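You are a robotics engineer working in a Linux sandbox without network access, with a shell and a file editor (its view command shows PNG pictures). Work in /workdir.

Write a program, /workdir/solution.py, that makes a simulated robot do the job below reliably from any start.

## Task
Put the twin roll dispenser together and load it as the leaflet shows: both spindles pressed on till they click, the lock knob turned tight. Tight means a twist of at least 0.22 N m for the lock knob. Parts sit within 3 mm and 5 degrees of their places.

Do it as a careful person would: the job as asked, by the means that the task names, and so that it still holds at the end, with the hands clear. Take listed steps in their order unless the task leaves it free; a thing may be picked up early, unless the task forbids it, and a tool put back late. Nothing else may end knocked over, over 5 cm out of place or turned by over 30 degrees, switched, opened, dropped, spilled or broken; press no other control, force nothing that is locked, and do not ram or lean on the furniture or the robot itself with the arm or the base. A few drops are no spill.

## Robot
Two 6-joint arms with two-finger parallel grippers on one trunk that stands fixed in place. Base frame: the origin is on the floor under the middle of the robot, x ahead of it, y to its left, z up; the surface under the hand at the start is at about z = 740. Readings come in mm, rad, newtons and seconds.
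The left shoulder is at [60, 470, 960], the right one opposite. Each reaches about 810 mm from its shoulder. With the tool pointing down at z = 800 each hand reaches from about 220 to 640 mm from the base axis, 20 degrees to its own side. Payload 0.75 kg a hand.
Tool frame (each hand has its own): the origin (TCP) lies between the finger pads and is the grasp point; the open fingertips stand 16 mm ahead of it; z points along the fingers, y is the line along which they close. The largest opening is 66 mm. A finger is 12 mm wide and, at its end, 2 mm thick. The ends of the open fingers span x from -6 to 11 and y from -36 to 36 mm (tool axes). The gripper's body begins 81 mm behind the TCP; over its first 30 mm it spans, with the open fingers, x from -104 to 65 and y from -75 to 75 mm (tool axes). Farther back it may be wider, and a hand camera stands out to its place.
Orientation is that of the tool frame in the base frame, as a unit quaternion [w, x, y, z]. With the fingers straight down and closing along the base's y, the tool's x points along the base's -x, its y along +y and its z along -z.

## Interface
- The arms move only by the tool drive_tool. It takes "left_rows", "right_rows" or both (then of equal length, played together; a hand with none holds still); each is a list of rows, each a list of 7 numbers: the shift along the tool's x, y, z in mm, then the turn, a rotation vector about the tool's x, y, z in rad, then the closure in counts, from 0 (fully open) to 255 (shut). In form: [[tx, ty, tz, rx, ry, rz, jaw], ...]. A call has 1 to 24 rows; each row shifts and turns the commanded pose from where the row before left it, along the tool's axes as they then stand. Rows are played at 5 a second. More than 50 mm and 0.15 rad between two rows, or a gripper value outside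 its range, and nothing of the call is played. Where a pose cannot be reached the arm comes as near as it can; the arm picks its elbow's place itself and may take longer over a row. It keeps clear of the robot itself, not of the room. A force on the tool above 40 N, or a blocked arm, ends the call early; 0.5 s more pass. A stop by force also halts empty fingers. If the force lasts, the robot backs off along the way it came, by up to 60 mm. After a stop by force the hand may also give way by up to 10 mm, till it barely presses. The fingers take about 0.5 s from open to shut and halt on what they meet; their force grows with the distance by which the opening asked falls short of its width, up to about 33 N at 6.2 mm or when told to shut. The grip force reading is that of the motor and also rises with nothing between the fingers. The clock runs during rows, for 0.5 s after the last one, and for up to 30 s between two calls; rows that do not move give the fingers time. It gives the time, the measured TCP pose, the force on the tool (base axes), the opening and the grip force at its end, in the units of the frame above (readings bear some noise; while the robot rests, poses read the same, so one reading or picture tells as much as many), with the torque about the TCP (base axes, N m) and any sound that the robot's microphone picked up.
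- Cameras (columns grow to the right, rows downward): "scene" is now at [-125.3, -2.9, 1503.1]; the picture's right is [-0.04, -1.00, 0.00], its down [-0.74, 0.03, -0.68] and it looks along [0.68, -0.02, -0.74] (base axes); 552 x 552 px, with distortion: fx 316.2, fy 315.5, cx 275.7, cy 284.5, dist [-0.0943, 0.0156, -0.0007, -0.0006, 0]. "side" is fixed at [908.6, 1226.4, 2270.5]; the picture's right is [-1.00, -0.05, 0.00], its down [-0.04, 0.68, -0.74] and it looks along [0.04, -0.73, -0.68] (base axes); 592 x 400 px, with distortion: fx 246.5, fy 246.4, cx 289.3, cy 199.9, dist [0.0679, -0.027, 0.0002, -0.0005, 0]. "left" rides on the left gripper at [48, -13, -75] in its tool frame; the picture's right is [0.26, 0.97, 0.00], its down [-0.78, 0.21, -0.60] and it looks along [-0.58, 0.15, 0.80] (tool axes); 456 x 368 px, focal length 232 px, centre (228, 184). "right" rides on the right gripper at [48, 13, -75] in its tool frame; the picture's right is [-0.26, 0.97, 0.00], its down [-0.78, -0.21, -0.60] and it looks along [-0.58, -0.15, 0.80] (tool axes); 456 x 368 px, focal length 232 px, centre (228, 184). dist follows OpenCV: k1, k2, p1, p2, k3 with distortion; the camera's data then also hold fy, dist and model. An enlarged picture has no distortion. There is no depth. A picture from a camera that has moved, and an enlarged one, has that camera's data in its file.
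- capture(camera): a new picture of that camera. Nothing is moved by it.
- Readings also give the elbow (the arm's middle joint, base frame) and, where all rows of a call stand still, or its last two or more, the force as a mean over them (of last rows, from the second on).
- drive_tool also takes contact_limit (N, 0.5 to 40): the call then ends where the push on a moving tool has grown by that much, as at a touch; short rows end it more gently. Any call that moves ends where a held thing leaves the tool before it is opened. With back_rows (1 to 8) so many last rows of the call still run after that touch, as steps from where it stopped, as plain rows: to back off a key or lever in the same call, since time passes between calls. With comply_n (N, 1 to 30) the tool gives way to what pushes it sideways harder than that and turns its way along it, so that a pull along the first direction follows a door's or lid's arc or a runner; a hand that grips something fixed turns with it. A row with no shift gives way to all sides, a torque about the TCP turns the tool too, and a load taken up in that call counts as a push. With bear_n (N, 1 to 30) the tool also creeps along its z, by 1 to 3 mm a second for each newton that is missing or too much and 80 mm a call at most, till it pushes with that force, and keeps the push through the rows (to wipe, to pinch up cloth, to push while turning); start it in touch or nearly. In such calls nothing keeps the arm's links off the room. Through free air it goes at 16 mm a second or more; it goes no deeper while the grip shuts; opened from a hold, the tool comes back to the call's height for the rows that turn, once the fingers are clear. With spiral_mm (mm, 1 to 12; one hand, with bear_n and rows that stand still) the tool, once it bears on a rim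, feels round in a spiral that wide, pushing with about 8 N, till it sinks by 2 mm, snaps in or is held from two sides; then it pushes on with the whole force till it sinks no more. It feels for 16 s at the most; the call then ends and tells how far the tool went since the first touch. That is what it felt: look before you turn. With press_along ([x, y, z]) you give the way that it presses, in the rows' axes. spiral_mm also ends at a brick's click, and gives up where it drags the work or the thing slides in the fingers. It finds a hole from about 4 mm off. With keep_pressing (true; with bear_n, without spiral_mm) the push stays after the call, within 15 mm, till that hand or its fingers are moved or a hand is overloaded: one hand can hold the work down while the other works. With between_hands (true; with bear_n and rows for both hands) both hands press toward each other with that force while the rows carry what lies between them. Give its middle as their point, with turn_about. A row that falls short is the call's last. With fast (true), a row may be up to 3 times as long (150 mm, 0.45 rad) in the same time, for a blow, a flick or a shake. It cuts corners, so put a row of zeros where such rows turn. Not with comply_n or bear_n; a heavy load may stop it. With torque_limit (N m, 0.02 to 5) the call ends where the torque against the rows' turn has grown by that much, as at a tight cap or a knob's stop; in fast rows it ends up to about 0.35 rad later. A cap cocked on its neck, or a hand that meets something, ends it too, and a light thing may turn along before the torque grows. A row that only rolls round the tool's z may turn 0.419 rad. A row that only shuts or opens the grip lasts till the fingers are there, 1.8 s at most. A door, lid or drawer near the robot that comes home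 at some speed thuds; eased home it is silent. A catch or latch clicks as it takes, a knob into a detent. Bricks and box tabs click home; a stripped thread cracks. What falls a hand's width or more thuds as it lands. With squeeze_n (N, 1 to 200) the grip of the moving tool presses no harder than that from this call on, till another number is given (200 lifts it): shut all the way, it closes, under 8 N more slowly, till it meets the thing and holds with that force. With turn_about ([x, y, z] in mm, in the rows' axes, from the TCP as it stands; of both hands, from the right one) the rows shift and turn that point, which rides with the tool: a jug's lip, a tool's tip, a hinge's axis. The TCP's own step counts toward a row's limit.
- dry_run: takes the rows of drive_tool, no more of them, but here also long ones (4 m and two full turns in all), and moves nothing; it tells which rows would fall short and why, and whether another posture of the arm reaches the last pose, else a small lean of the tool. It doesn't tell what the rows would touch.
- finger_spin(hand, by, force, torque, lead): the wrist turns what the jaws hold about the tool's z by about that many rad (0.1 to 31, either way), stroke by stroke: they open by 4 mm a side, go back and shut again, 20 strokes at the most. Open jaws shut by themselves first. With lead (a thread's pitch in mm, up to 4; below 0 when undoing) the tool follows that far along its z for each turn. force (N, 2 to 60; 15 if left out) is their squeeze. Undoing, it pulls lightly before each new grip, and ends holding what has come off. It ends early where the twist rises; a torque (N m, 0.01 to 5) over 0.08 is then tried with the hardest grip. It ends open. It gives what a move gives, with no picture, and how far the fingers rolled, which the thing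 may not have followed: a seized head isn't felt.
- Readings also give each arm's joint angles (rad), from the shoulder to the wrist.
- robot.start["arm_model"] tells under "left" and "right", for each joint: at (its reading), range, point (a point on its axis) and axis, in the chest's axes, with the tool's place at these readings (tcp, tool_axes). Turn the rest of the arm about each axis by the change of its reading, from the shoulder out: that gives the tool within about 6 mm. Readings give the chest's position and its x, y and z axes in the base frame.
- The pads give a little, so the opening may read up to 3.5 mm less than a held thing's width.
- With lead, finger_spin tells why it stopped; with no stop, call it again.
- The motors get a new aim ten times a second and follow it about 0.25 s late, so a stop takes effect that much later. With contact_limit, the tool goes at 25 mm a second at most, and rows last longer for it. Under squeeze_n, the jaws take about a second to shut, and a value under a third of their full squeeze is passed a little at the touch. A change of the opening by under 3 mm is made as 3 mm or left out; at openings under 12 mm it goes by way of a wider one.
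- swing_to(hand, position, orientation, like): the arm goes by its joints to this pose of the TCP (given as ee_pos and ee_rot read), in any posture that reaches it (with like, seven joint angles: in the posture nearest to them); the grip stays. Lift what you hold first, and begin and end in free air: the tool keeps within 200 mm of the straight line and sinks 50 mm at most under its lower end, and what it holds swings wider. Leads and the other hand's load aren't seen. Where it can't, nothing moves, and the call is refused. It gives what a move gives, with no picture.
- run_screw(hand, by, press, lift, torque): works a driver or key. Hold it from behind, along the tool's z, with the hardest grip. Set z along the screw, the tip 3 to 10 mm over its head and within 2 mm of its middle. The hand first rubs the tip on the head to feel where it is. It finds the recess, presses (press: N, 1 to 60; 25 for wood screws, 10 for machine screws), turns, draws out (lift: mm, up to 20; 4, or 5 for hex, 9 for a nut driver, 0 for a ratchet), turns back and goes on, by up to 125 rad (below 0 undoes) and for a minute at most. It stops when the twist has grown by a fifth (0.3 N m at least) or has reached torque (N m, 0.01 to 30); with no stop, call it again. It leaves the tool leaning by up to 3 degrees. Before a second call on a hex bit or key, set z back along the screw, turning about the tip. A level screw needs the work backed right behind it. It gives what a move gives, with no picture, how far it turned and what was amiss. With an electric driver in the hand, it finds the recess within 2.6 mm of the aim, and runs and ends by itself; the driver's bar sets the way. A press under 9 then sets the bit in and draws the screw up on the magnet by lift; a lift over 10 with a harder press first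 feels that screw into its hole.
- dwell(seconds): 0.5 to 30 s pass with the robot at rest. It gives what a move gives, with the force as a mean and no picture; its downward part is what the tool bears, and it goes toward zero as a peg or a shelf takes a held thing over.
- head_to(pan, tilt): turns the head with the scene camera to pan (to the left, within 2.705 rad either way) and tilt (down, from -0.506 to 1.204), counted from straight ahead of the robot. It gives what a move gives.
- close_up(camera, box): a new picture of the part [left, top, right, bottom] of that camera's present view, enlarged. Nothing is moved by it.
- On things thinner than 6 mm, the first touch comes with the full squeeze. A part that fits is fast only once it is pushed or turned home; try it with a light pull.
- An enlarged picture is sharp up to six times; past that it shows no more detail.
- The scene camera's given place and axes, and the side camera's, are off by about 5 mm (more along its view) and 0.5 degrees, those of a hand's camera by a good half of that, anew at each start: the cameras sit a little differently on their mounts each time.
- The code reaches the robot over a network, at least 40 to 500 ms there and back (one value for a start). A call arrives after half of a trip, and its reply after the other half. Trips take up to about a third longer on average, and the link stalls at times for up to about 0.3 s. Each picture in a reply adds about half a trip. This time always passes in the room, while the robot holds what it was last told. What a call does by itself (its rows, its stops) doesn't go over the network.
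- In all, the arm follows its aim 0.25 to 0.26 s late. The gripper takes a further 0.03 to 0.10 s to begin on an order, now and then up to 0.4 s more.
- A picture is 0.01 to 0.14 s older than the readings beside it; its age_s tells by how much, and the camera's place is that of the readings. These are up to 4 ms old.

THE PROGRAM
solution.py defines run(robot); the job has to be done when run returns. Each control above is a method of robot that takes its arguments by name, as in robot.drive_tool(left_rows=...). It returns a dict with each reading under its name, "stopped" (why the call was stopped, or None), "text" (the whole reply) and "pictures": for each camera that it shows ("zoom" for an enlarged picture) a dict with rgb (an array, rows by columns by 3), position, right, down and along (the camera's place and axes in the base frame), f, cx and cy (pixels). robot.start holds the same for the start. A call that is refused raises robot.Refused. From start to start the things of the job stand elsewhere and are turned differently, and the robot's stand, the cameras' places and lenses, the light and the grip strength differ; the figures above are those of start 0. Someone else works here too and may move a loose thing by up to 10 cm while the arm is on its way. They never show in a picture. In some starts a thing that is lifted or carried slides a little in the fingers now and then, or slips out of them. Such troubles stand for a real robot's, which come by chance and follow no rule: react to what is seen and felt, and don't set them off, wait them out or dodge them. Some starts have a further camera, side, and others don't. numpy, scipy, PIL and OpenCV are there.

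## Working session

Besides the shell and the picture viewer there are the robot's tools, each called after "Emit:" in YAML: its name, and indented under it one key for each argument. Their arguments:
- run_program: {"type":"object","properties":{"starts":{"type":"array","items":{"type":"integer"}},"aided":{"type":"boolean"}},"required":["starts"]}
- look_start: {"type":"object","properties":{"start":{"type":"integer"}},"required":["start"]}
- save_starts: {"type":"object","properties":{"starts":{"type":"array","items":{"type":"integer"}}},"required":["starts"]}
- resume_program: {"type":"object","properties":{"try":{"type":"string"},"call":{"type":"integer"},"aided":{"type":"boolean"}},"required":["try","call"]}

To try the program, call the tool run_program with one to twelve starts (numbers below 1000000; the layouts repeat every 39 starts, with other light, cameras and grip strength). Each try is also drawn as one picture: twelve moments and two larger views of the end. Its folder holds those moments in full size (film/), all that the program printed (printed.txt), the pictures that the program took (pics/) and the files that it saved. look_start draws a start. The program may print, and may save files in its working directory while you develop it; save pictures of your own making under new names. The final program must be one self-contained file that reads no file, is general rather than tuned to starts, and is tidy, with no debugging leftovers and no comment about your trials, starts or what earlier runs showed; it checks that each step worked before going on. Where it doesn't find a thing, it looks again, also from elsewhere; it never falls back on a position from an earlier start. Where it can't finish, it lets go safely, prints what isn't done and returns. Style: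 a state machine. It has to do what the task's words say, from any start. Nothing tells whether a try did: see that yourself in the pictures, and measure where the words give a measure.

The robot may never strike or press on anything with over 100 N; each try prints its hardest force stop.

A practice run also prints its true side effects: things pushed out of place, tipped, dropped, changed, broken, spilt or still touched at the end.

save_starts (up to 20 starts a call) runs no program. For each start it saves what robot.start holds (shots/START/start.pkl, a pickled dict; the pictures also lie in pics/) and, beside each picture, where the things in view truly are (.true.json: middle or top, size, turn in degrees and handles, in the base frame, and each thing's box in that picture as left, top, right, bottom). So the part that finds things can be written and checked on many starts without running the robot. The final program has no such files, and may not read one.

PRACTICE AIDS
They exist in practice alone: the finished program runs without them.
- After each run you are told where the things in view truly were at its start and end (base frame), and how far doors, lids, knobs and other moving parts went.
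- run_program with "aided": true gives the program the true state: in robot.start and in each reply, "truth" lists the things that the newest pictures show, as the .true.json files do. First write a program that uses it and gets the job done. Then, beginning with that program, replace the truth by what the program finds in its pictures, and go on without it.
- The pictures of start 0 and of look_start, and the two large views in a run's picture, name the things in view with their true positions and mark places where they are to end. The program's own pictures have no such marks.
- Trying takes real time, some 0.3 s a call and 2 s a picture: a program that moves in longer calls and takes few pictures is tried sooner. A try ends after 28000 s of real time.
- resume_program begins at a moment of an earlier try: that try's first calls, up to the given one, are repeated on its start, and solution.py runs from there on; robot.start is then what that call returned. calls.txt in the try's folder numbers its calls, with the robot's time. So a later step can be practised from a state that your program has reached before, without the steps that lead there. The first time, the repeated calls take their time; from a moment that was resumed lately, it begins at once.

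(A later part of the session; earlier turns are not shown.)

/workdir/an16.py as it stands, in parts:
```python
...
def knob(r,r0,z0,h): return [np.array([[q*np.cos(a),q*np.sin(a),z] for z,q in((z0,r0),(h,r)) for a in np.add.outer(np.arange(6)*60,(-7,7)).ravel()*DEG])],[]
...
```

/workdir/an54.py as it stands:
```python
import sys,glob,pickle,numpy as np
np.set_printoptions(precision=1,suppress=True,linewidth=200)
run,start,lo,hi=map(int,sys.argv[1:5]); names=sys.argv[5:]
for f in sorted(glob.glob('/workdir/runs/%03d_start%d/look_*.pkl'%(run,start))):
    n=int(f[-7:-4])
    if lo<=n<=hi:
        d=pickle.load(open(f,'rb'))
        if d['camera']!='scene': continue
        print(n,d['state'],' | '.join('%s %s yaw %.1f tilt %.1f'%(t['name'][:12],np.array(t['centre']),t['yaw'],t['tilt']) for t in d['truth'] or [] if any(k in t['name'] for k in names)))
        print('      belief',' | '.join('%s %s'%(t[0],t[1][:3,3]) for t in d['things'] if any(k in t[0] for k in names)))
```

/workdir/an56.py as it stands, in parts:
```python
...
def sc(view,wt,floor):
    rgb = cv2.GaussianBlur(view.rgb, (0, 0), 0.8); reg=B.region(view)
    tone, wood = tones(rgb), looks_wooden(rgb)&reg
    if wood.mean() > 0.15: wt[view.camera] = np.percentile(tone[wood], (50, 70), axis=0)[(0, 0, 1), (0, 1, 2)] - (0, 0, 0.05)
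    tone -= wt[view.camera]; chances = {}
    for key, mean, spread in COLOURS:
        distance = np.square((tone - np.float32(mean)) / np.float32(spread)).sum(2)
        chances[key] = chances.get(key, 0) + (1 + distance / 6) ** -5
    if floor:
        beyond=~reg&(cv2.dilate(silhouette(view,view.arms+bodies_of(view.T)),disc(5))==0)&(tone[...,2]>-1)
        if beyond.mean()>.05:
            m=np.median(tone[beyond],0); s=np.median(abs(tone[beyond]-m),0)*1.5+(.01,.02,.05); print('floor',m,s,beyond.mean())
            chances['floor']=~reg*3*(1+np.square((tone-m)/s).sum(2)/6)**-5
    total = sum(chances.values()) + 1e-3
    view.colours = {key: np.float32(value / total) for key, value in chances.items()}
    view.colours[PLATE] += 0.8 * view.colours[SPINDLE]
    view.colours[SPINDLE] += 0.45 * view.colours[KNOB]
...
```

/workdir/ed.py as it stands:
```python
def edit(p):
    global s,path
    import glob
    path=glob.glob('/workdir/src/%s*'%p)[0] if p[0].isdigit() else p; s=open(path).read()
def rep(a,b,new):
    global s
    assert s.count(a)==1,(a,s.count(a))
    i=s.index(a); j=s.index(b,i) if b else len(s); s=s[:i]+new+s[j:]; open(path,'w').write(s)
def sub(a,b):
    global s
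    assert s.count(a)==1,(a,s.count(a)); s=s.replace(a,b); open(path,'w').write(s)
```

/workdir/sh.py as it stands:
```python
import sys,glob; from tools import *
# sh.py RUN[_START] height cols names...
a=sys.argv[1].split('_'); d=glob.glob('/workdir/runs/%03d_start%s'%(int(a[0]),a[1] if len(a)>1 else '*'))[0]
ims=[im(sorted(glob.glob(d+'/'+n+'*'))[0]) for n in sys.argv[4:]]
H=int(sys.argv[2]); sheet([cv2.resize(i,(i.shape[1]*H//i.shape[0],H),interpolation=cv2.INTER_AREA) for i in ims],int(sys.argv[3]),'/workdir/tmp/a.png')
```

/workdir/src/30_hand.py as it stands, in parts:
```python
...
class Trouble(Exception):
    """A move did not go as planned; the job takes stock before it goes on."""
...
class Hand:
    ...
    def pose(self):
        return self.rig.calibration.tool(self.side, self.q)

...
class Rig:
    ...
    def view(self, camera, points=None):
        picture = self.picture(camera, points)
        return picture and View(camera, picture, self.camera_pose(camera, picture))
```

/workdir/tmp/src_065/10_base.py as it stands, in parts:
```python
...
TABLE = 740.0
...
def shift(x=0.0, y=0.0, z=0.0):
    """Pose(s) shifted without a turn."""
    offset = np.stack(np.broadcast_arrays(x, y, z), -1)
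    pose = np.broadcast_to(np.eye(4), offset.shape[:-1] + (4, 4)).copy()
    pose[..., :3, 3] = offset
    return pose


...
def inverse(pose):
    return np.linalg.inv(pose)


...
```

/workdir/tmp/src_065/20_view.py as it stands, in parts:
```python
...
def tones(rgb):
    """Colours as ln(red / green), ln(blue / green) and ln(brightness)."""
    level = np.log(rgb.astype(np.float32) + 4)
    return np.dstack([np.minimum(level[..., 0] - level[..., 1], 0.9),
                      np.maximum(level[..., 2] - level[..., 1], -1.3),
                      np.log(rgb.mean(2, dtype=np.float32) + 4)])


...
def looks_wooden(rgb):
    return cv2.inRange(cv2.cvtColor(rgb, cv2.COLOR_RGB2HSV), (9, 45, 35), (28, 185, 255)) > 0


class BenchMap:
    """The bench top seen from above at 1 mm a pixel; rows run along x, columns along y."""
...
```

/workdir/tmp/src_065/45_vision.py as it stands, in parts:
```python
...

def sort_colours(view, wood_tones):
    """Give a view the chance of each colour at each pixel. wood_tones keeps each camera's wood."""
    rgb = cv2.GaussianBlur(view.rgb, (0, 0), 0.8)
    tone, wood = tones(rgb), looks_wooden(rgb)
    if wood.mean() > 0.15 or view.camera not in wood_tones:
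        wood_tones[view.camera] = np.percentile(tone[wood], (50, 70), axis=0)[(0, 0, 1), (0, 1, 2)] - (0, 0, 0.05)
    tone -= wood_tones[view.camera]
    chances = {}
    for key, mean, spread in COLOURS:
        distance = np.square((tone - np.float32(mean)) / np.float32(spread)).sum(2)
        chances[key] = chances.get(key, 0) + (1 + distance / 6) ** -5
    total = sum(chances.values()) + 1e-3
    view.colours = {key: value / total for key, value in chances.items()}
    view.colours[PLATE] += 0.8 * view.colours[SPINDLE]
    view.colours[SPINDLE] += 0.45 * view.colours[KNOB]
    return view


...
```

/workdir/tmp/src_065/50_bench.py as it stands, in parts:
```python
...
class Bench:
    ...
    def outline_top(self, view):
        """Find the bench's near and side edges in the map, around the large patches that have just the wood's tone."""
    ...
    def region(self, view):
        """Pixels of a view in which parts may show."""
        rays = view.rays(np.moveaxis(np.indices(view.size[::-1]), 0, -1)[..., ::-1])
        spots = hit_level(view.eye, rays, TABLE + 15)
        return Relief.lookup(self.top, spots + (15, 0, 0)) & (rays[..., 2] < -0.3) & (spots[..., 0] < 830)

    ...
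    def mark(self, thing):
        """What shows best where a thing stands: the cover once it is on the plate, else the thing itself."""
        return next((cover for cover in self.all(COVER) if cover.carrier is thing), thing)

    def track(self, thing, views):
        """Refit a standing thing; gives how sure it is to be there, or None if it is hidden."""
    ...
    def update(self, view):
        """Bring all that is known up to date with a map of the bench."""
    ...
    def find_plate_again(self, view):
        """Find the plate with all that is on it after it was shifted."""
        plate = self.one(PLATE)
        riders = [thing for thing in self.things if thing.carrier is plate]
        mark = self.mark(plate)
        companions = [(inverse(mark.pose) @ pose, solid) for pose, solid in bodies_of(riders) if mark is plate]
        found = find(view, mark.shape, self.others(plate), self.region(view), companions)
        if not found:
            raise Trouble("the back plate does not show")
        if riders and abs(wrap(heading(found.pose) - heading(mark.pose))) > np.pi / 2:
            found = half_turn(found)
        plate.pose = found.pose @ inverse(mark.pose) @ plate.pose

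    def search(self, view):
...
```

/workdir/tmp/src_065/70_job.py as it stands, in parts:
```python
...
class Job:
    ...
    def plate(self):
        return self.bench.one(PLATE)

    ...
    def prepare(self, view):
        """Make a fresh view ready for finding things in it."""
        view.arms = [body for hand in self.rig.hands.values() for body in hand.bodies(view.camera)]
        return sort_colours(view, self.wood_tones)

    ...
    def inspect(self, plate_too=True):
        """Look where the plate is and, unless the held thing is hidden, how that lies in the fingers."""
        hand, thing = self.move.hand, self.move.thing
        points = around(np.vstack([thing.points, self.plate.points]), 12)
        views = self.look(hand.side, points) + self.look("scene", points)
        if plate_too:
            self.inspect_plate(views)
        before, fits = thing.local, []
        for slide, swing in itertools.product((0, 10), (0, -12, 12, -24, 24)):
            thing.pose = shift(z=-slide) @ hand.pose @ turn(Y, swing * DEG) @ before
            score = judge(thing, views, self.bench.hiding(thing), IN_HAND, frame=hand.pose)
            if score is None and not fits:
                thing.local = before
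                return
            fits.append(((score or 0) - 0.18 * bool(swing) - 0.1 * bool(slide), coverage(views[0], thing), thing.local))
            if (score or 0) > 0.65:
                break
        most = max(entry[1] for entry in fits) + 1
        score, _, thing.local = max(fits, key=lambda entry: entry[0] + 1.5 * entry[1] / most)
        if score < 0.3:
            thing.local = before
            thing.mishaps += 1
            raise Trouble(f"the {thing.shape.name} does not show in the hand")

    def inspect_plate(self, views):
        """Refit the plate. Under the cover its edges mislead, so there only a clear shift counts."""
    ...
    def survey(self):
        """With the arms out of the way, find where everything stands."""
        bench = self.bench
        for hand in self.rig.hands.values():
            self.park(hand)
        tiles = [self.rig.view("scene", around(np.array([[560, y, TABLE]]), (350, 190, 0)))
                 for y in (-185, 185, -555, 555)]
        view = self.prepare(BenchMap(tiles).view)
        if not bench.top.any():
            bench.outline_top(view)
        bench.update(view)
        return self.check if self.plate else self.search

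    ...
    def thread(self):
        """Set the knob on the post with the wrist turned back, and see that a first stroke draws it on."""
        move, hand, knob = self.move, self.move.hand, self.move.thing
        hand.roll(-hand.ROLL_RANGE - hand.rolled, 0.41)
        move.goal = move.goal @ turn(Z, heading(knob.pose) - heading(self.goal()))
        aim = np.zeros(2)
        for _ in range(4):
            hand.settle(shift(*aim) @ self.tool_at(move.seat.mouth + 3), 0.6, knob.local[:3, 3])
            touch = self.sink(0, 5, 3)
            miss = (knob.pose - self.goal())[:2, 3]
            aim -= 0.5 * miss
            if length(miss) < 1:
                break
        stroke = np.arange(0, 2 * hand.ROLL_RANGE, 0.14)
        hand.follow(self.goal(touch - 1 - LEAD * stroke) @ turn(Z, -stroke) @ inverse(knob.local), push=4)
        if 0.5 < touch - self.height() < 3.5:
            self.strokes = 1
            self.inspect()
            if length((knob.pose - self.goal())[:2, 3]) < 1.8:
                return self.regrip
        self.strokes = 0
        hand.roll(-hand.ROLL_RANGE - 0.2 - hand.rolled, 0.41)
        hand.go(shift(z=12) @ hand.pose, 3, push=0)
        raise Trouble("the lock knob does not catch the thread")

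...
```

View /workdir/tmp/a.png

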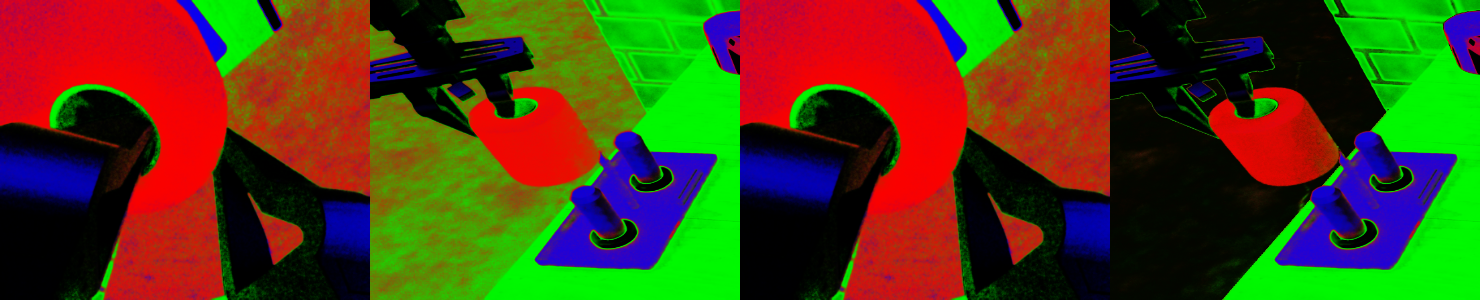

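```bash
cd /workdir; cat > e.py <<'E'
from ed import *
edit('45')
rep('def sort_colours(view, wood_tones):','    if wood.mean()','''def sort_colours(view, on_bench, wood_tones):
    """Give a view the chance of each colour at each pixel. wood_tones keeps each camera's wood, as seen on the bench."""
    rgb = cv2.GaussianBlur(view.rgb, (0, 0), 0.8)
    tone, wood = tones(rgb), looks_wooden(rgb) & on_bench
''')
edit('50')
sub('''        plate.pose = found.pose @ inverse(mark.pose) @ plate.pose
''','''        plate.pose = shift(z=mark.pose[2, 3] - TABLE) @ found.pose @ inverse(mark.pose) @ plate.pose
        self.track(plate, [view])
''')
edit('70')
sub("return sort_colours(view, self.wood_tones)","return sort_colours(view, self.bench.region(view), self.wood_tones)")
sub('''        view = self.prepare(BenchMap(tiles).view)
        if not bench.top.any():
            bench.outline_top(view)
        bench.update(view)
''','''        view = BenchMap(tiles).view
        if not bench.top.any():
            bench.outline_top(view)
        bench.update(self.prepare(view))
''')
sub('''        if score < 0.3:
            thing.local = before
            thing.mishaps += 1
            raise Trouble(f"the {thing.shape.name} does not show in the hand")
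''','''        if score < 0.3:
            thing.local = before
            if thing.mishaps < 4:
                thing.mishaps += 1
                raise Trouble(f"the {thing.shape.name} does not show in the hand")
''')
sub('''"""Look where the plate is and, unless the held thing is hidden, how that lies in the fingers."""''',
'''"""Look where the plate is and how the held thing lies in the fingers.

        If it is hidden, or has not shown in several grips, it is taken to lie as it was gripped.
        """''')
sub("@ inverse(knob.local), push=4)","@ inverse(knob.local), push=9)")
E
python3 e.py; sed -i 's/sort_colours(v,d\[.tones.\])/sort_colours(v,True,d["tones"])/' snap.py; grep -n "sort_colours" *.py | head; python3 build.py dev.py; cp -r src tmp/src_066; sed -n 83,125p src/20_view.py
```

```text
an15.py:7:        sort_colours(v,W)
an16.py:8:        for p in tiles: v=sort_colours(View('scene',p,C.camera_pose('scene',picture_pose(p))),W); v.hid=[]; vs.append(v)
an16.py:9:        for s,p,q in hv: v=sort_colours(View(s,p,C.camera_pose(s,picture_pose(p),q)),W); v.hid=arm_bodies(C,s,q,66); vs.append(v)
an17.py:6:    vs=[sort_colours(View('scene',p,C.camera_pose('scene',picture_pose(p))),W) for p in tiles]
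an17.py:11:        hs=[sort_colours(View(s,p,C.camera_pose(s,picture_pose(p),q)),W) for s,p,q in hv[10:]]
an18.py:7:    M=BenchMap([View('scene',p,C.camera_pose('scene',picture_pose(p))) for p in tiles]); t0=time.time(); v=sort_colours(M.view,{})
an24.py:8:    return sort_colours(BenchMap([v]).view,{})
an25.py:9:    return J,sort_colours(BenchMap(T).view,{})
an28.py:10:        w=sort_colours(View('right',p,J.rig.calibration.camera_pose('right',g,q)),{})
an53.py:12:    sort_colours(v,dict(d['tones']))
class BenchMap:
    """The bench top seen from above at 1 mm a pixel; rows run along x, columns along y."""

    ORIGIN = np.array([150.0, -850.0])
    SHAPE = (800, 1700)
    PATCH = 18

    def __init__(self, views):
        self.rgb = np.zeros(self.SHAPE + (3,), np.uint8)
        self.seen = np.zeros(self.SHAPE, bool)
        grain, wood = np.zeros(self.SHAPE, np.float32), np.zeros(self.SHAPE, bool)
        for view in views:
            rgb, seen = self.flatten(view)
            new = seen & ~self.seen
            view_grain, view_wood = self.grain_of(rgb, seen)
            self.rgb[new], grain[new], wood[new] = rgb[new], view_grain[new], view_wood[new]
            self.seen |= seen
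        self.grain, self.wood = grain, wood
        eye = views[0].eye
        cx, cy = (eye[:2] - self.ORIGIN)[::-1] + 0.5
        self.view = View("scene", {"rgb": self.rgb, "f": eye[2] - TABLE, "cx": cx, "cy": cy},
                         make_pose([[0, 1, 0], [1, 0, 0], [0, 0, -1]], eye))

    @classmethod
    def flatten(cls, view):
        """A view thrown onto the bench top, and where it reaches."""
        lens = np.array([[view.f, 0, view.centre[0]], [0, view.f, view.centre[1]], [0, 0, 1]])
        corner = np.r_[cls.ORIGIN, TABLE] - view.eye
        warp = lens @ view.pose[:3, :3].T @ np.c_[[0, 1, 0], [1, 0, 0], corner]
        size, flags = cls.SHAPE[::-1], cv2.WARP_INVERSE_MAP
        rgb = cv2.warpPerspective(view.rgb, warp, size, flags=flags | cv2.INTER_LINEAR)
        inner = np.pad(np.ones(view.size[::-1] - 6, np.uint8), 3)
        seen = cv2.warpPerspective(inner, warp, size, flags=flags | cv2.INTER_NEAREST) > 0
        rows, columns = np.ogrid[:cls.SHAPE[0], :cls.SHAPE[1]]
        return rgb, seen & (warp[2, 0] * columns + warp[2, 1] * rows + warp[2, 2] > 0)

    @staticmethod
    def grain_of(rgb, seen):
        """Fine brightness pattern of the bare wood, and where bare wood shows."""
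        wood = (looks_wooden(cv2.blur(rgb, (3, 3))) & seen).astype(np.uint8)
        square = np.ones((5, 5), np.uint8)
        wood = cv2.erode(cv2.morphologyEx(wood, cv2.MORPH_CLOSE, square), square)
        weight = wood.astype(np.float32)
```

Emit:
run_program:
  starts: [214,215,216,217,218,220,221,222,223,224,225,233]
  aided: true

```text
start 214: the program ran to its end; ended at 1309 s after 672 calls; force stops 0; side effects: none; picture: runs/066_start214/film.png
truly, at the start (base frame, mm): back plate middle [548.0, -13.0, 811.0], turned -94.0 degrees; dispenser cover middle [517.0, -440.0, 805.0], turned 66.0 degrees; shutter middle [466.0, -234.0, 793.0], turned -94.0 degrees; brake ring middle [324.0, 261.0, 745.0], turned 156.0 degrees; pink toilet roll middle [625.0, 227.0, 789.0], turned 95.0 degrees; brake ring middle [455.0, 195.0, 745.0], turned -88.0 degrees; pink toilet roll middle [457.0, 420.0, 789.0], turned 107.0 degrees; lock knob middle [572.0, -217.0, 751.0], turned 136.0 degrees; roll spindle middle [363.0, -71.0, 758.0], turned -105.0 degrees; roll spindle middle [382.0, 117.0, 758.0], turned 19.0 degrees; slotted block middle [466.0, -234.0, 754.0], turned -94.0 degrees
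truly, at the end (base frame, mm): back plate middle [417.0, -27.0, 811.0], turned -74.0 degrees; dispenser cover middle [417.0, -28.0, 809.0], turned -74.0 degrees; shutter middle [368.0, -89.0, 789.0], turned -74.0 degrees; brake ring middle [400.0, 33.0, 749.0], turned 81.0 degrees; pink toilet roll middle [402.0, 34.0, 803.0], turned 123.0 degrees; brake ring middle [434.0, -88.0, 749.0], turned -177.0 degrees; pink toilet roll middle [433.0, -87.0, 803.0], turned 121.0 degrees; lock knob middle [417.0, -27.0, 886.0], turned -20.0 degrees; roll spindle middle [434.0, -88.0, 796.0], turned -95.0 degrees; roll spindle middle [400.0, 33.0, 796.0], turned 135.0 degrees
end 672 calls 1308s sim 1488s real seated 9

start 215: the program ran to its end; ended at 1341 s after 695 calls; force stops 0; side effects: none; picture: runs/066_start215/film.png
truly, at the start (base frame, mm): back plate middle [511.0, -123.0, 811.0], turned -77.0 degrees; dispenser cover middle [518.0, -461.0, 805.0], turned 107.0 degrees; shutter middle [361.0, -355.0, 793.0], turned -90.0 degrees; brake ring middle [335.0, 243.0, 745.0], turned 111.0 degrees; pink toilet roll middle [318.0, -56.0, 789.0], turned 171.0 degrees; brake ring middle [551.0, 102.0, 745.0], turned 121.0 degrees; pink toilet roll middle [612.0, 290.0, 789.0], turned 178.0 degrees; lock knob middle [277.0, -245.0, 751.0], turned -54.0 degrees; roll spindle middle [440.0, 144.0, 758.0], turned -138.0 degrees; roll spindle middle [641.0, 188.0, 758.0], turned 2.0 degrees; slotted block middle [361.0, -355.0, 754.0], turned -90.0 degrees
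truly, at the end (base frame, mm): back plate middle [379.0, -38.0, 811.0], turned -118.0 degrees; dispenser cover middle [379.0, -39.0, 809.0], turned -118.0 degrees; shutter middle [303.0, -50.0, 789.0], turned -118.0 degrees; brake ring middle [409.0, 17.0, 749.0], turned 53.0 degrees; pink toilet roll middle [350.0, -96.0, 803.0], turned 145.0 degrees; brake ring middle [350.0, -94.0, 749.0], turned 125.0 degrees; pink toilet roll middle [406.0, 18.0, 803.0], turned 72.0 degrees; lock knob middle [379.0, -38.0, 886.0], turned 126.0 degrees; roll spindle middle [350.0, -94.0, 796.0], turned -107.0 degrees; roll spindle middle [408.0, 18.0, 796.0], turned 15.0 degrees
TROUBLE the left hand was stopped: stopped in row 23 (left hand): the held thing left the tool; the commanded pose is now the measured one
end 695 calls 1340s sim 1548s real seated 9

start 216: the program ran to its end; ended at 1244 s after 627 calls; force stops 0; side effects: none; picture: runs/066_start216/film.png
truly, at the start (base frame, mm): back plate middle [469.0, -53.0, 811.0], turned -95.0 degrees; dispenser cover middle [576.0, -412.0, 805.0], turned 150.0 degrees; shutter middle [355.0, -336.0, 793.0], turned -78.0 degrees; brake ring middle [299.0, 17.0, 745.0], turned -75.0 degrees; pink toilet roll middle [489.0, 199.0, 789.0], turned -90.0 degrees; brake ring middle [449.0, 373.0, 745.0], turned -79.0 degrees; pink toilet roll middle [629.0, 300.0, 789.0], turned 5.0 degrees; lock knob middle [267.0, -330.0, 751.0], turned 71.0 degrees; roll spindle middle [616.0, -104.0, 758.0], turned -45.0 degrees; roll spindle middle [366.0, 187.0, 758.0], turned -170.0 degrees; slotted block middle [355.0, -336.0, 754.0], turned -78.0 degrees; dispenser leaflet middle [795.0, -40.0, 873.0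], turned -86.0 degrees
truly, at the end (base frame, mm): back plate middle [345.0, -19.0, 811.0], turned -95.0 degrees; dispenser cover middle [346.0, -19.0, 809.0], turned -95.0 degrees; shutter middle [280.0, -60.0, 789.0], turned -95.0 degrees; brake ring middle [340.0, -82.0, 749.0], turned 115.0 degrees; pink toilet roll middle [342.0, -82.0, 803.0], turned -128.0 degrees; brake ring middle [350.0, 44.0, 749.0], turned -101.0 degrees; pink toilet roll middle [353.0, 43.0, 803.0], turned 0.0 degrees; lock knob middle [345.0, -19.0, 886.0], turned 129.0 degrees; roll spindle middle [339.0, -82.0, 796.0], turned -100.0 degrees; roll spindle middle [351.0, 44.0, 796.0], turned 34.0 degrees
end 627 calls 1243s sim 1409s real seated 9

start 217: the program ran to its end; ended at 1306 s after 680 calls; force stops 0; side effects: none; picture: runs/066_start217/film.png
truly, at the start (base frame, mm): back plate middle [569.0, -138.0, 811.0], turned 87.0 degrees; dispenser cover middle [575.0, -592.0, 805.0], turned 117.0 degrees; shutter middle [374.0, -367.0, 793.0], turned -118.0 degrees; brake ring middle [433.0, 158.0, 745.0], turned -82.0 degrees; pink toilet roll middle [620.0, 107.0, 789.0], turned -85.0 degrees; brake ring middle [463.0, 58.0, 745.0], turned -131.0 degrees; pink toilet roll middle [627.0, 270.0, 789.0], turned 47.0 degrees; lock knob middle [588.0, -310.0, 751.0], turned -104.0 degrees; roll spindle middle [375.0, -198.0, 758.0], turned 62.0 degrees; roll spindle middle [350.0, -92.0, 758.0], turned -30.0 degrees; slotted block middle [374.0, -367.0, 754.0], turned -118.0 degrees
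truly, at the end (base frame, mm): back plate middle [389.0, -28.0, 811.0], turned -94.0 degrees; dispenser cover middle [388.0, -28.0, 809.0], turned -94.0 degrees; shutter middle [325.0, -69.0, 789.0], turned -94.0 degrees; brake ring middle [393.0, 35.0, 749.0], turned -131.0 degrees; pink toilet roll middle [395.0, 35.0, 803.0], turned 86.0 degrees; brake ring middle [384.0, -91.0, 749.0], turned 45.0 degrees; pink toilet roll middle [387.0, -91.0, 803.0], turned 89.0 degrees; lock knob middle [389.0, -28.0, 886.0], turned 60.0 degrees; roll spindle middle [385.0, -90.0, 796.0], turned -48.0 degrees; roll spindle middle [393.0, 35.0, 796.0], turned 103.0 degrees; slotted block middle [374.0, -367.0, 754.0], turned -118.0 degrees
end 680 calls 1305s sim 1528s real seated 9

start 218: the program ran to its end; ended at 1124 s after 621 calls; force stops 0; side effects: none; picture: runs/066_start218/film.png
truly, at the start (base frame, mm): back plate middle [527.0, -20.0, 811.0], turned 177.0 degrees; dispenser cover middle [525.0, -262.0, 805.0], turned 119.0 degrees; shutter middle [331.0, -174.0, 793.0], turned -79.0 degrees; brake ring middle [466.0, 116.0, 745.0], turned 83.0 degrees; pink toilet roll middle [505.0, 226.0, 789.0], turned 166.0 degrees; brake ring middle [389.0, 271.0, 745.0], turned -110.0 degrees; pink toilet roll middle [577.0, 373.0, 789.0], turned 156.0 degrees; lock knob middle [330.0, -361.0, 751.0], turned -180.0 degrees; roll spindle middle [364.0, 164.0, 758.0], turned -151.0 degrees; roll spindle middle [311.0, 7.0, 758.0], turned 161.0 degrees; slotted block middle [331.0, -174.0, 754.0], turned -79.0 degrees
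truly, at the end (base frame, mm): back plate middle [400.0, -580.0, 811.0], turned -82.0 degrees; dispenser cover middle [400.0, -580.0, 809.0], turned -82.0 degrees; shutter middle [345.0, -634.0, 789.0], turned -82.0 degrees; pink toilet roll middle [390.0, -520.0, 803.0], turned -21.0 degrees; brake ring middle [390.0, -518.0, 749.0], turned -177.0 degrees; pink toilet roll middle [407.0, -645.0, 803.0], turned -52.0 degrees; lock knob middle [400.0, -580.0, 886.0], turned 35.0 degrees; roll spindle middle [391.0, -518.0, 796.0], turned 159.0 degrees; roll spindle middle [408.0, -643.0, 796.0], turned -162.0 degrees
end 621 calls 1124s sim 1415s real seated 9

start 220: the program ran to its end; ended at 1533 s after 767 calls; force stops 0; side effects: none; picture: runs/066_start220/film.png
truly, at the start (base frame, mm): back plate middle [371.0, -175.0, 811.0], turned 7.0 degrees; dispenser cover middle [552.0, -532.0, 805.0], turned 106.0 degrees; shutter middle [333.0, -370.0, 793.0], turned -120.0 degrees; brake ring middle [505.0, -5.0, 745.0], turned -119.0 degrees; pink toilet roll middle [359.0, 143.0, 789.0], turned -79.0 degrees; brake ring middle [228.0, 22.0, 745.0], turned 138.0 degrees; pink toilet roll middle [645.0, 301.0, 789.0], turned -26.0 degrees; lock knob middle [271.0, -489.0, 751.0], turned 88.0 degrees; roll spindle middle [335.0, 18.0, 758.0], turned -41.0 degrees; roll spindle middle [505.0, 271.0, 758.0], turned 23.0 degrees; slotted block middle [333.0, -370.0, 754.0], turned -120.0 degrees; dispenser leaflet middle [720.0, -72.0, 873.0], turned -106.0 degrees
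truly, at the end (base frame, mm): back plate middle [274.0, 26.0, 811.0], turned -93.0 degrees; dispenser cover middle [552.0, -532.0, 805.0], turned 106.0 degrees; shutter middle [333.0, -370.0, 793.0], turned -120.0 degrees; brake ring middle [271.0, -36.0, 749.0], turned -2.0 degrees; pink toilet roll middle [268.0, -37.0, 803.0], turned -128.0 degrees; brake ring middle [278.0, 89.0, 749.0], turned 161.0 degrees; pink toilet roll middle [613.0, 430.0, 789.0], turned -146.0 degrees; lock knob middle [271.0, -489.0, 751.0], turned 88.0 degrees; roll spindle middle [278.0, 89.0, 796.0], turned 2.0 degrees; roll spindle middle [271.0, -36.0, 796.0], turned 80.0 degrees; slotted block middle [333.0, -370.0, 754.0], turned -120.0 degrees
TROUBLE the back plate is no longer where it was
TROUBLE the back plate is no longer where it was
TROUBLE the back plate is no longer where it was
TROUBLE the back plate is no longer where it was
end 767 calls 1533s sim 1755s real seated 5

start 221: the program ran to its end; ended at 1199 s after 654 calls; force stops 0; side effects: none; picture: runs/066_start221/film.png
truly, at the start (base frame, mm): back plate middle [442.0, -33.0, 811.0], turned -176.0 degrees; dispenser cover middle [567.0, -362.0, 805.0], turned -22.0 degrees; shutter middle [294.0, -207.0, 793.0], turned -76.0 degrees; brake ring middle [371.0, 420.0, 745.0], turned 135.0 degrees; pink toilet roll middle [503.0, 170.0, 789.0], turned 25.0 degrees; brake ring middle [288.0, 188.0, 745.0], turned -45.0 degrees; pink toilet roll middle [549.0, 493.0, 789.0], turned -44.0 degrees; lock knob middle [278.0, -389.0, 751.0], turned 134.0 degrees; roll spindle middle [374.0, 167.0, 758.0], turned -111.0 degrees; roll spindle middle [662.0, 283.0, 758.0], turned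 -10.0 degrees; slotted block middle [294.0, -207.0, 754.0], turned -76.0 degrees
truly, at the end (base frame, mm): back plate middle [417.0, -89.0, 811.0], turned -67.0 degrees; dispenser cover middle [417.0, -89.0, 809.0], turned -67.0 degrees; shutter middle [381.0, -155.0, 789.0], turned -67.0 degrees; brake ring middle [392.0, -31.0, 749.0], turned 143.0 degrees; pink toilet roll middle [444.0, -145.0, 803.0], turned 133.0 degrees; brake ring middle [442.0, -147.0, 749.0], turned -158.0 degrees; pink toilet roll middle [394.0, -31.0, 803.0], turned -81.0 degrees; lock knob middle [417.0, -89.0, 886.0], turned 46.0 degrees; roll spindle middle [442.0, -147.0, 796.0], turned 22.0 degrees; roll spindle middle [392.0, -31.0, 796.0], turned -148.0 degrees
end 654 calls 1198s sim 1405s real seated 9

start 222: the program ran to its end; ended at 1389 s after 684 calls; force stops 0; side effects: none; picture: runs/066_start222/film.png
truly, at the start (base frame, mm): back plate middle [459.0, -49.0, 811.0], turned -107.0 degrees; dispenser cover middle [649.0, -397.0, 805.0], turned -167.0 degrees; shutter middle [434.0, -288.0, 793.0], turned -69.0 degrees; brake ring middle [384.0, 374.0, 745.0], turned 25.0 degrees; pink toilet roll middle [476.0, 184.0, 789.0], turned -172.0 degrees; brake ring middle [619.0, 199.0, 745.0], turned 174.0 degrees; pink toilet roll middle [610.0, 357.0, 789.0], turned -30.0 degrees; lock knob middle [301.0, -391.0, 751.0], turned 178.0 degrees; roll spindle middle [289.0, -5.0, 758.0], turned -130.0 degrees; roll spindle middle [276.0, 143.0, 758.0], turned -125.0 degrees; slotted block middle [434.0, -288.0, 754.0], turned -69.0 degrees
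truly, at the end (base frame, mm): back plate middle [344.0, -42.0, 811.0], turned -89.0 degrees; dispenser cover middle [343.0, -41.0, 809.0], turned -89.0 degrees; shutter middle [283.0, -89.0, 789.0], turned -90.0 degrees; brake ring middle [343.0, 22.0, 749.0], turned -5.0 degrees; pink toilet roll middle [345.0, -104.0, 803.0], turned 154.0 degrees; brake ring middle [345.0, -104.0, 749.0], turned -157.0 degrees; pink toilet roll middle [344.0, 23.0, 803.0], turned 59.0 degrees; lock knob middle [344.0, -42.0, 886.0], turned -113.0 degrees; roll spindle middle [343.0, 21.0, 796.0], turned 122.0 degrees
TROUBLE the left hand was stopped: stopped in row 13 (left hand): the held thing left the tool; the commanded pose is now the measured one
end 684 calls 1387s sim 1562s real seated 9

start 223: the program ran to its end; ended at 1581 s after 732 calls; force stops 0; side effects: none; picture: runs/066_start223/film.png
truly, at the start (base frame, mm): back plate middle [478.0, -27.0, 811.0], turned 166.0 degrees; dispenser cover middle [479.0, -290.0, 805.0], turned -95.0 degrees; shutter middle [311.0, -246.0, 793.0], turned -90.0 degrees; brake ring middle [310.0, 151.0, 745.0], turned -152.0 degrees; pink toilet roll middle [514.0, 186.0, 789.0], turned -77.0 degrees; brake ring middle [283.0, 443.0, 745.0], turned 99.0 degrees; pink toilet roll middle [682.0, 378.0, 789.0], turned 112.0 degrees; lock knob middle [633.0, -239.0, 751.0], turned -101.0 degrees; roll spindle middle [518.0, 320.0, 758.0], turned -33.0 degrees; roll spindle middle [369.0, 338.0, 758.0], turned -173.0 degrees; slotted block middle [311.0, -246.0, 754.0], turned -90.0 degrees
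truly, at the end (base frame, mm): back plate middle [352.0, 7.0, 811.0], turned -83.0 degrees; dispenser cover middle [352.0, 7.0, 809.0], turned -83.0 degrees; shutter middle [296.0, -46.0, 789.0], turned 97.0 degrees; brake ring middle [344.0, 69.0, 749.0], turned -131.0 degrees; pink toilet roll middle [361.0, -57.0, 803.0], turned -133.0 degrees; brake ring middle [359.0, -56.0, 749.0], turned 30.0 degrees; pink toilet roll middle [346.0, 69.0, 803.0], turned -121.0 degrees; lock knob middle [352.0, 7.0, 886.0], turned 131.0 degrees; roll spindle middle [359.0, -56.0, 796.0], turned -134.0 degrees; roll spindle middle [344.0, 69.0, 796.0], turned 172.0 degrees
end 732 calls 1578s sim 1765s real seated 9

start 224: the program ran to its end; ended at 1238 s after 622 calls; force stops 0; side effects: none; picture: runs/066_start224/film.png
truly, at the start (base frame, mm): back plate middle [515.0, -49.0, 811.0], turned 89.0 degrees; dispenser cover middle [588.0, -405.0, 805.0], turned -15.0 degrees; shutter middle [388.0, -337.0, 793.0], turned -107.0 degrees; brake ring middle [331.0, 55.0, 745.0], turned 132.0 degrees; pink toilet roll middle [512.0, 214.0, 789.0], turned 20.0 degrees; brake ring middle [287.0, 356.0, 745.0], turned 105.0 degrees; pink toilet roll middle [649.0, 403.0, 789.0], turned -22.0 degrees; lock knob middle [425.0, -237.0, 751.0], turned 146.0 degrees; roll spindle middle [437.0, 387.0, 758.0], turned 125.0 degrees; roll spindle middle [309.0, 183.0, 758.0], turned -112.0 degrees; slotted block middle [388.0, -337.0, 754.0], turned -107.0 degrees
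truly, at the end (base frame, mm): back plate middle [354.0, -17.0, 811.0], turned -81.0 degrees; dispenser cover middle [354.0, -17.0, 809.0], turned -81.0 degrees; shutter middle [301.0, -71.0, 789.0], turned 99.0 degrees; brake ring middle [364.0, -79.0, 749.0], turned 34.0 degrees; pink toilet roll middle [366.0, -78.0, 803.0], turned -153.0 degrees; brake ring middle [345.0, 46.0, 749.0], turned 159.0 degrees; pink toilet roll middle [343.0, 44.0, 803.0], turned -162.0 degrees; lock knob middle [354.0, -17.0, 886.0], turned -51.0 degrees; roll spindle middle [345.0, 45.0, 796.0], turned 8.0 degrees; roll spindle middle [364.0, -79.0, 796.0], turned -50.0 degrees
end 622 calls 1236s sim 1412s real seated 9

start 225: the program ran to its end; ended at 1411 s after 703 calls; force stops 0; side effects: none; picture: runs/066_start225/film.png
truly, at the start (base frame, mm): back plate middle [544.0, -135.0, 811.0], turned -78.0 degrees; dispenser cover middle [541.0, -506.0, 805.0], turned 90.0 degrees; shutter middle [338.0, -298.0, 793.0], turned -73.0 degrees; brake ring middle [375.0, 321.0, 745.0], turned -79.0 degrees; pink toilet roll middle [509.0, 163.0, 789.0], turned 87.0 degrees; brake ring middle [366.0, 229.0, 745.0], turned -143.0 degrees; pink toilet roll middle [590.0, 333.0, 789.0], turned 3.0 degrees; lock knob middle [378.0, -391.0, 751.0], turned -14.0 degrees; roll spindle middle [387.0, 74.0, 758.0], turned 139.0 degrees; roll spindle middle [385.0, -156.0, 758.0], turned -116.0 degrees; slotted block middle [338.0, -298.0, 754.0], turned -73.0 degrees
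truly, at the end (base frame, mm): back plate middle [405.0, -72.0, 811.0], turned -100.0 degrees; dispenser cover middle [406.0, -72.0, 809.0], turned -100.0 degrees; shutter middle [337.0, -108.0, 789.0], turned -100.0 degrees; brake ring middle [395.0, -135.0, 749.0], turned 134.0 degrees; pink toilet roll middle [413.0, -10.0, 803.0], turned 96.0 degrees; brake ring middle [415.0, -10.0, 749.0], turned -32.0 degrees; pink toilet roll middle [397.0, -135.0, 803.0], turned 33.0 degrees; lock knob middle [405.0, -72.0, 886.0], turned 61.0 degrees; roll spindle middle [395.0, -134.0, 796.0], turned -169.0 degrees; roll spindle middle [415.0, -10.0, 796.0], turned 104.0 degrees
end 703 calls 1409s sim 1606s real seated 9

start 233: the program ran to its end; ended at 1024 s after 558 calls; force stops 0; side effects: none; picture: runs/066_start233/film.png
truly, at the start (base frame, mm): back plate middle [469.0, 15.0, 811.0], turned 3.0 degrees; dispenser cover middle [596.0, -435.0, 805.0], turned 42.0 degrees; shutter middle [341.0, -145.0, 793.0], turned -91.0 degrees; brake ring middle [351.0, 428.0, 745.0], turned 44.0 degrees; pink toilet roll middle [575.0, 217.0, 789.0], turned 0.0 degrees; brake ring middle [400.0, 269.0, 745.0], turned -114.0 degrees; pink toilet roll middle [552.0, 457.0, 789.0], turned 142.0 degrees; lock knob middle [354.0, -317.0, 751.0], turned -109.0 degrees; roll spindle middle [323.0, 177.0, 792.0], turned -91.0 degrees; roll spindle middle [432.0, 167.0, 758.0], turned 6.0 degrees; slotted block middle [341.0, -145.0, 754.0], turned -91.0 degrees
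truly, at the end (base frame, mm): back plate middle [464.0, -73.0, 811.0], turned -56.0 degrees; dispenser cover middle [464.0, -73.0, 809.0], turned -56.0 degrees; shutter middle [437.0, -147.0, 789.0], turned 124.0 degrees; brake ring middle [499.0, -125.0, 749.0], turned 139.0 degrees; pink toilet roll middle [501.0, -126.0, 803.0], turned -73.0 degrees; brake ring middle [429.0, -21.0, 749.0], turned 129.0 degrees; pink toilet roll middle [429.0, -22.0, 803.0], turned 118.0 degrees; lock knob middle [464.0, -73.0, 886.0], turned -63.0 degrees; roll spindle middle [499.0, -126.0, 796.0], turned -99.0 degrees; roll spindle middle [429.0, -21.0, 796.0], turned 49.0 degrees
end 558 calls 1024s sim 1285s real seated 9
```

```bash
cd /workdir; python3 brief.py 66 220 | cut -c1-230 | head -40; python3 an54.py 66 220 0 560 plate | grep -v belief | awk '{k=$5 $6 $7 $8 $9 $10; if(k!=p) print; p=k}' | head -30
```

```text
== 066_start220

58  roll L [315. 525.] 3.0 0->0:
81  ring L [540. 525.] 3.0 10->10:
109  spindle L [424. 570.03] 4.2 5->5:
133  plate R [330. 15.] 4.9 5->5:
157  spindle L 1.0 45->45:..
193  spindle L [345. 397.] 4.9 5->5:
219  spindle L 1.7 56->35:....
255  ring L 0.3 0->0 rise 7:..
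298  ring R 0.6 30->30 rise 1:..
340  roll L 1.0 0->0 rise 26:..
381  roll L 1.6 0->0 rise 26: <<TROUBLE the back plate is no longer where it was>> <<TROUBLE the back plate is no longer where it was>>
426  roll L 1.2 0->0 rise 26: <<TROUBLE the back plate is no longer where it was>>
458  roll L 1.3 0->0 rise 26: <<TROUBLE the back plate is no longer where it was>>
490  roll L 1.3 0->0 rise 26: <<TROUBLE the back plate is no longer where it was>>
521  roll L 1.0 0->0 rise 26: <<TROUBLE the back plate is no longer where it was>>
557  roll L 1.2 0->0 rise 26: <<TROUBLE the back plate is no longer where it was>>
590  roll L 1.1 0->0 rise 26: <<TROUBLE the back plate is no longer where it was>>
631  roll L 1.2 0->0 rise 26: <<TROUBLE the back plate is no longer where it was>>
668  roll L 1.1 0->0 rise 26: <<TROUBLE the back plate is no longer where it was>>
700  roll L 1.4 0->0 rise 26: <<TROUBLE the back plate is no longer where it was>>
733  roll L 1.1 0->0 rise 26: <<TROUBLE the back plate is no longer where it was>> give_up <<end 767 calls 1533s sim 1755s real seated 5>>
62 approach back plate [ 371. -175.  811.] yaw 7.0 tilt 0.0
161 approach back plate [274.  27. 811.] yaw -93.0 tilt 0.0
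197 approach back plate [273.  28. 811.] yaw -93.0 tilt 0.0
259 approach back plate [275.  26. 811.] yaw -93.0 tilt 0.0
298 check back plate [275.  27. 811.] yaw -93.0 tilt 0.0
381 check back plate [274.  26. 811.] yaw -93.0 tilt 0.0
```

```bash
cd /workdir; awk '/^133 .*approach/{p=1} /^161/{p=0} p{print}' runs/066_start220/trace.txt | cut -c1-160 | head -30;  awk '/^381 .*approach/{p=1} /^426/{p=0} p{print}' runs/066_start220/trace.txt | cut -c1-160 | head -50; grep "fit back" runs/066_start220/trace.txt | cut -c1-100 | head -24;  ls runs/066_start220 | grep -E "^v_(39|40)" | tr '\n' ' '
```

```text
133 251s approach back plate right spot [330.  15.] cost 4.9 pitch 5->5 rise 0
   fit back plate ['r', 's'] 0.92 [0.09 0.06 0.  ] [ 0.  0. -0.]
137 266s grip
    w 6.80
142 275s transport
144 283s lower
    145 p0 to 13 rel [ 0.4 -0.2 12.7] [-0.1 -0.  -0. ] F [1.11, 1.42, 0.58] w 6.80
    146 p0 to 4 rel [ 1.4 -0.4  3. ] [ 0.  -0.1 -0.1] F [0.4, 0.54, 0.28] w 6.80
    147 p0 to -2 rel [-0.3  1.  -0.1] [ 0.2  0.2 -0.3] F [1.38, 1.36, 3.03] w 6.80
147 289s release
    148 p0 to -0 rel [-0.3  1.  -0.1] [ 0.2  0.2 -0.3] F [1.64, 2.24, 5.95] w 6.80
149 292s survey
   fit back plate ['s'] 0.07 [ 1.36 -0.33  0.  ] [ 0.    0.   -2.14]
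   fit back plate ['s'] 0.59 [-0. -0.  0.] [ 0.  0. -0.]
157 306s check
157 306s choose
157 306s approach spindle left seat cost 1.0 pitch 45->45 rise 0
   fit spindle ['l', 's'] 0.68 [0.42 0.15 0.  ] [-0.    0.    0.16]
   fit spindle ['l', 's'] 0.68 [0. 0. 0.] [ 0. -0. -0.]
   fit spindle ['l', 's'] 0.63 [-1.74  2.91  0.  ] [ 0.   -0.    0.24]
381 737s approach roll left seat cost 1.6 pitch 0->0 rise 26
   fit roll ['l', 's'] 0.87 [0.06 0.13 0.  ] [ 0.  0. -0.]
385 752s grip
    w 29.40
390 762s transport
393 777s align
   fit back plate ['l', 's'] 0.47 [0.1  0.11 0.  ] [ 0.    0.   -0.06]
TROUBLE the back plate is no longer where it was
    align rel [ -0.9  -0.1 158.1] [0.1 0.  0.2] F [5.65, -8.36, 0.85] w 28.20
395 777s recover
395 777s survey
   fit back plate ['s'] 0.54 [0.09 0.01 0.  ] [ 0.    0.   -0.01]
401 786s check
401 786s choose
401 786s transport
403 796s align
   fit back plate ['l', 's'] 0.49 [0.04 0.1  0.  ] [ 0.    0.   -0.01]
TROUBLE the back plate is no longer where it was
    align rel [ -0.4   0.9 158.5] [0.3 0.3 0.4] F [3.12, -5.0, -1.8] w 28.20
405 796s recover
405 796s survey
   fit back plate ['s'] 0.54 [-0.   -0.01  0.  ] [0. 0. 0.]
411 806s check
411 806s choose
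411 806s transport
412 814s lower
    413 p0 to 12 rel [-0.2  0.1 12.3] [-0.  -0.1  0.1] F [1.15, 0.23, 1.89] w 28.20
    414 p0 to 3 rel [-0.3 -0.   3.6] [-0.  -0.1  0.1] F [0.69, 0.72, 2.78] w 28.20
    415 p0 to -2 rel [-1.1  0.3  0.3] [ 0.1 -0.   0.2] F [-1.19, 0.45, 8.59] w 28.20
    416 p0 to -2 rel [-1.1  0.3  0.1] [ 0.1 -0.   0.2] F [-0.55, 0.37, 8.05] w 28.20
    417 p5 to -2 rel [-0.8  0.4 -1. ] [0.1 0.1 0.2] F [-0.67, 0.14, 8.98] w 28.20
417 822s release
    418 p0 to -1 rel [-0.5  0.2 -0.9] [ 0.1 -0.   0.2] F [-1.44, -0.37, 3.84] w 28.20
419 826s survey
   fit back plate ['s'] 0.53 [-0.08 -0.08  0.  ] [0. 0. 0.]
   fit back plate ['r', 's'] 0.92 [0.09 0.06 0.  ] [ 0.  0. -0.]
   fit back plate ['s'] 0.07 [ 1.36 -0.33  0.  ] [ 0.    0.   -2.14]
   fit back plate ['s'] 0.59 [-0. -0.  0.] [ 0.  0. -0.]
   fit back plate ['l', 's'] 0.70 [0.14 0.11 0.  ] [0.   0.   0.01]
   fit back plate ['l', 's'] 0.67 [ 0.07 -0.07  0.  ] [0.   0.   0.02]
   fit back plate ['s'] 0.58 [-0.57  0.94  0.  ] [ 0.    0.   -0.06]
   fit back plate ['s'] 0.58 [-0. -0.  0.] [ 0.  0. -0.]
   fit back plate ['l', 's'] 0.64 [-0.03  0.1   0.  ] [0.   0.   0.01]
   fit back plate ['l', 's'] 0.59 [0.19 0.08 0.  ] [0.   0.   0.03]
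   fit back plate ['s'] 0.59 [ 1.72 -1.6   0.  ] [ 0.   0.  -0.4]
   fit back plate ['l', 's'] 0.66 [0.04 0.15 0.  ] [0. 0. 0.]
   fit back plate ['l', 's'] 0.66 [-0.04 -0.07  0.  ] [ 0.    0.   -0.01]
   fit back plate ['s'] 0.59 [-0.3   0.31  0.  ] [0.   0.   0.11]
   fit back plate ['s'] 0.58 [0.02 0.11 0.  ] [ 0.  0. -0.]
   fit back plate ['r', 's'] 0.62 [0.1  0.02 0.  ] [0.   0.   0.04]
   fit back plate ['r', 's'] 0.62 [-0.02  0.01  0.  ] [ 0.    0.   -0.02]
   fit back plate ['s'] 0.59 [-0.1  -0.16  0.  ] [ 0.    0.   -0.02]
   fit back plate ['s'] 0.58 [0.02 0.11 0.  ] [ 0.  0. -0.]
   fit back plate ['l', 's'] 0.58 [0.04 0.01 0.  ] [ 0.    0.   -0.02]
   fit back plate ['l', 's'] 0.58 [-0.01 -0.03  0.  ] [0.   0.   0.03]
   fit back plate ['l', 's'] 0.58 [ 0.01 -0.03  0.  ] [ 0.    0.   -0.02]
   fit back plate ['s'] 0.53 [-0.61 -0.34  0.  ] [ 0.    0.   -0.15]
   fit back plate ['s'] 0.52 [0.01 0.07 0.  ] [0.   0.   0.01]
   fit back plate ['l', 's'] 0.47 [0.1  0.11 0.  ] [ 0.    0.   -0.06]
v_394_left.jpg v_395_scene.jpg v_404_left.jpg v_405_scene.jpg 
```

```bash
cd /workdir; python3 sh.py 66_220 450 3 v_394 v_395 map; ls runs/066_start220 | grep -E "^v_1[3-7]" | tr '\n' ' '
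```

```text
v_136_right.jpg v_137_scene.jpg v_160_left.jpg v_161_scene.jpg v_170_left.jpg v_171_scene.jpg v_175_left.jpg v_176_scene.jpg 
```

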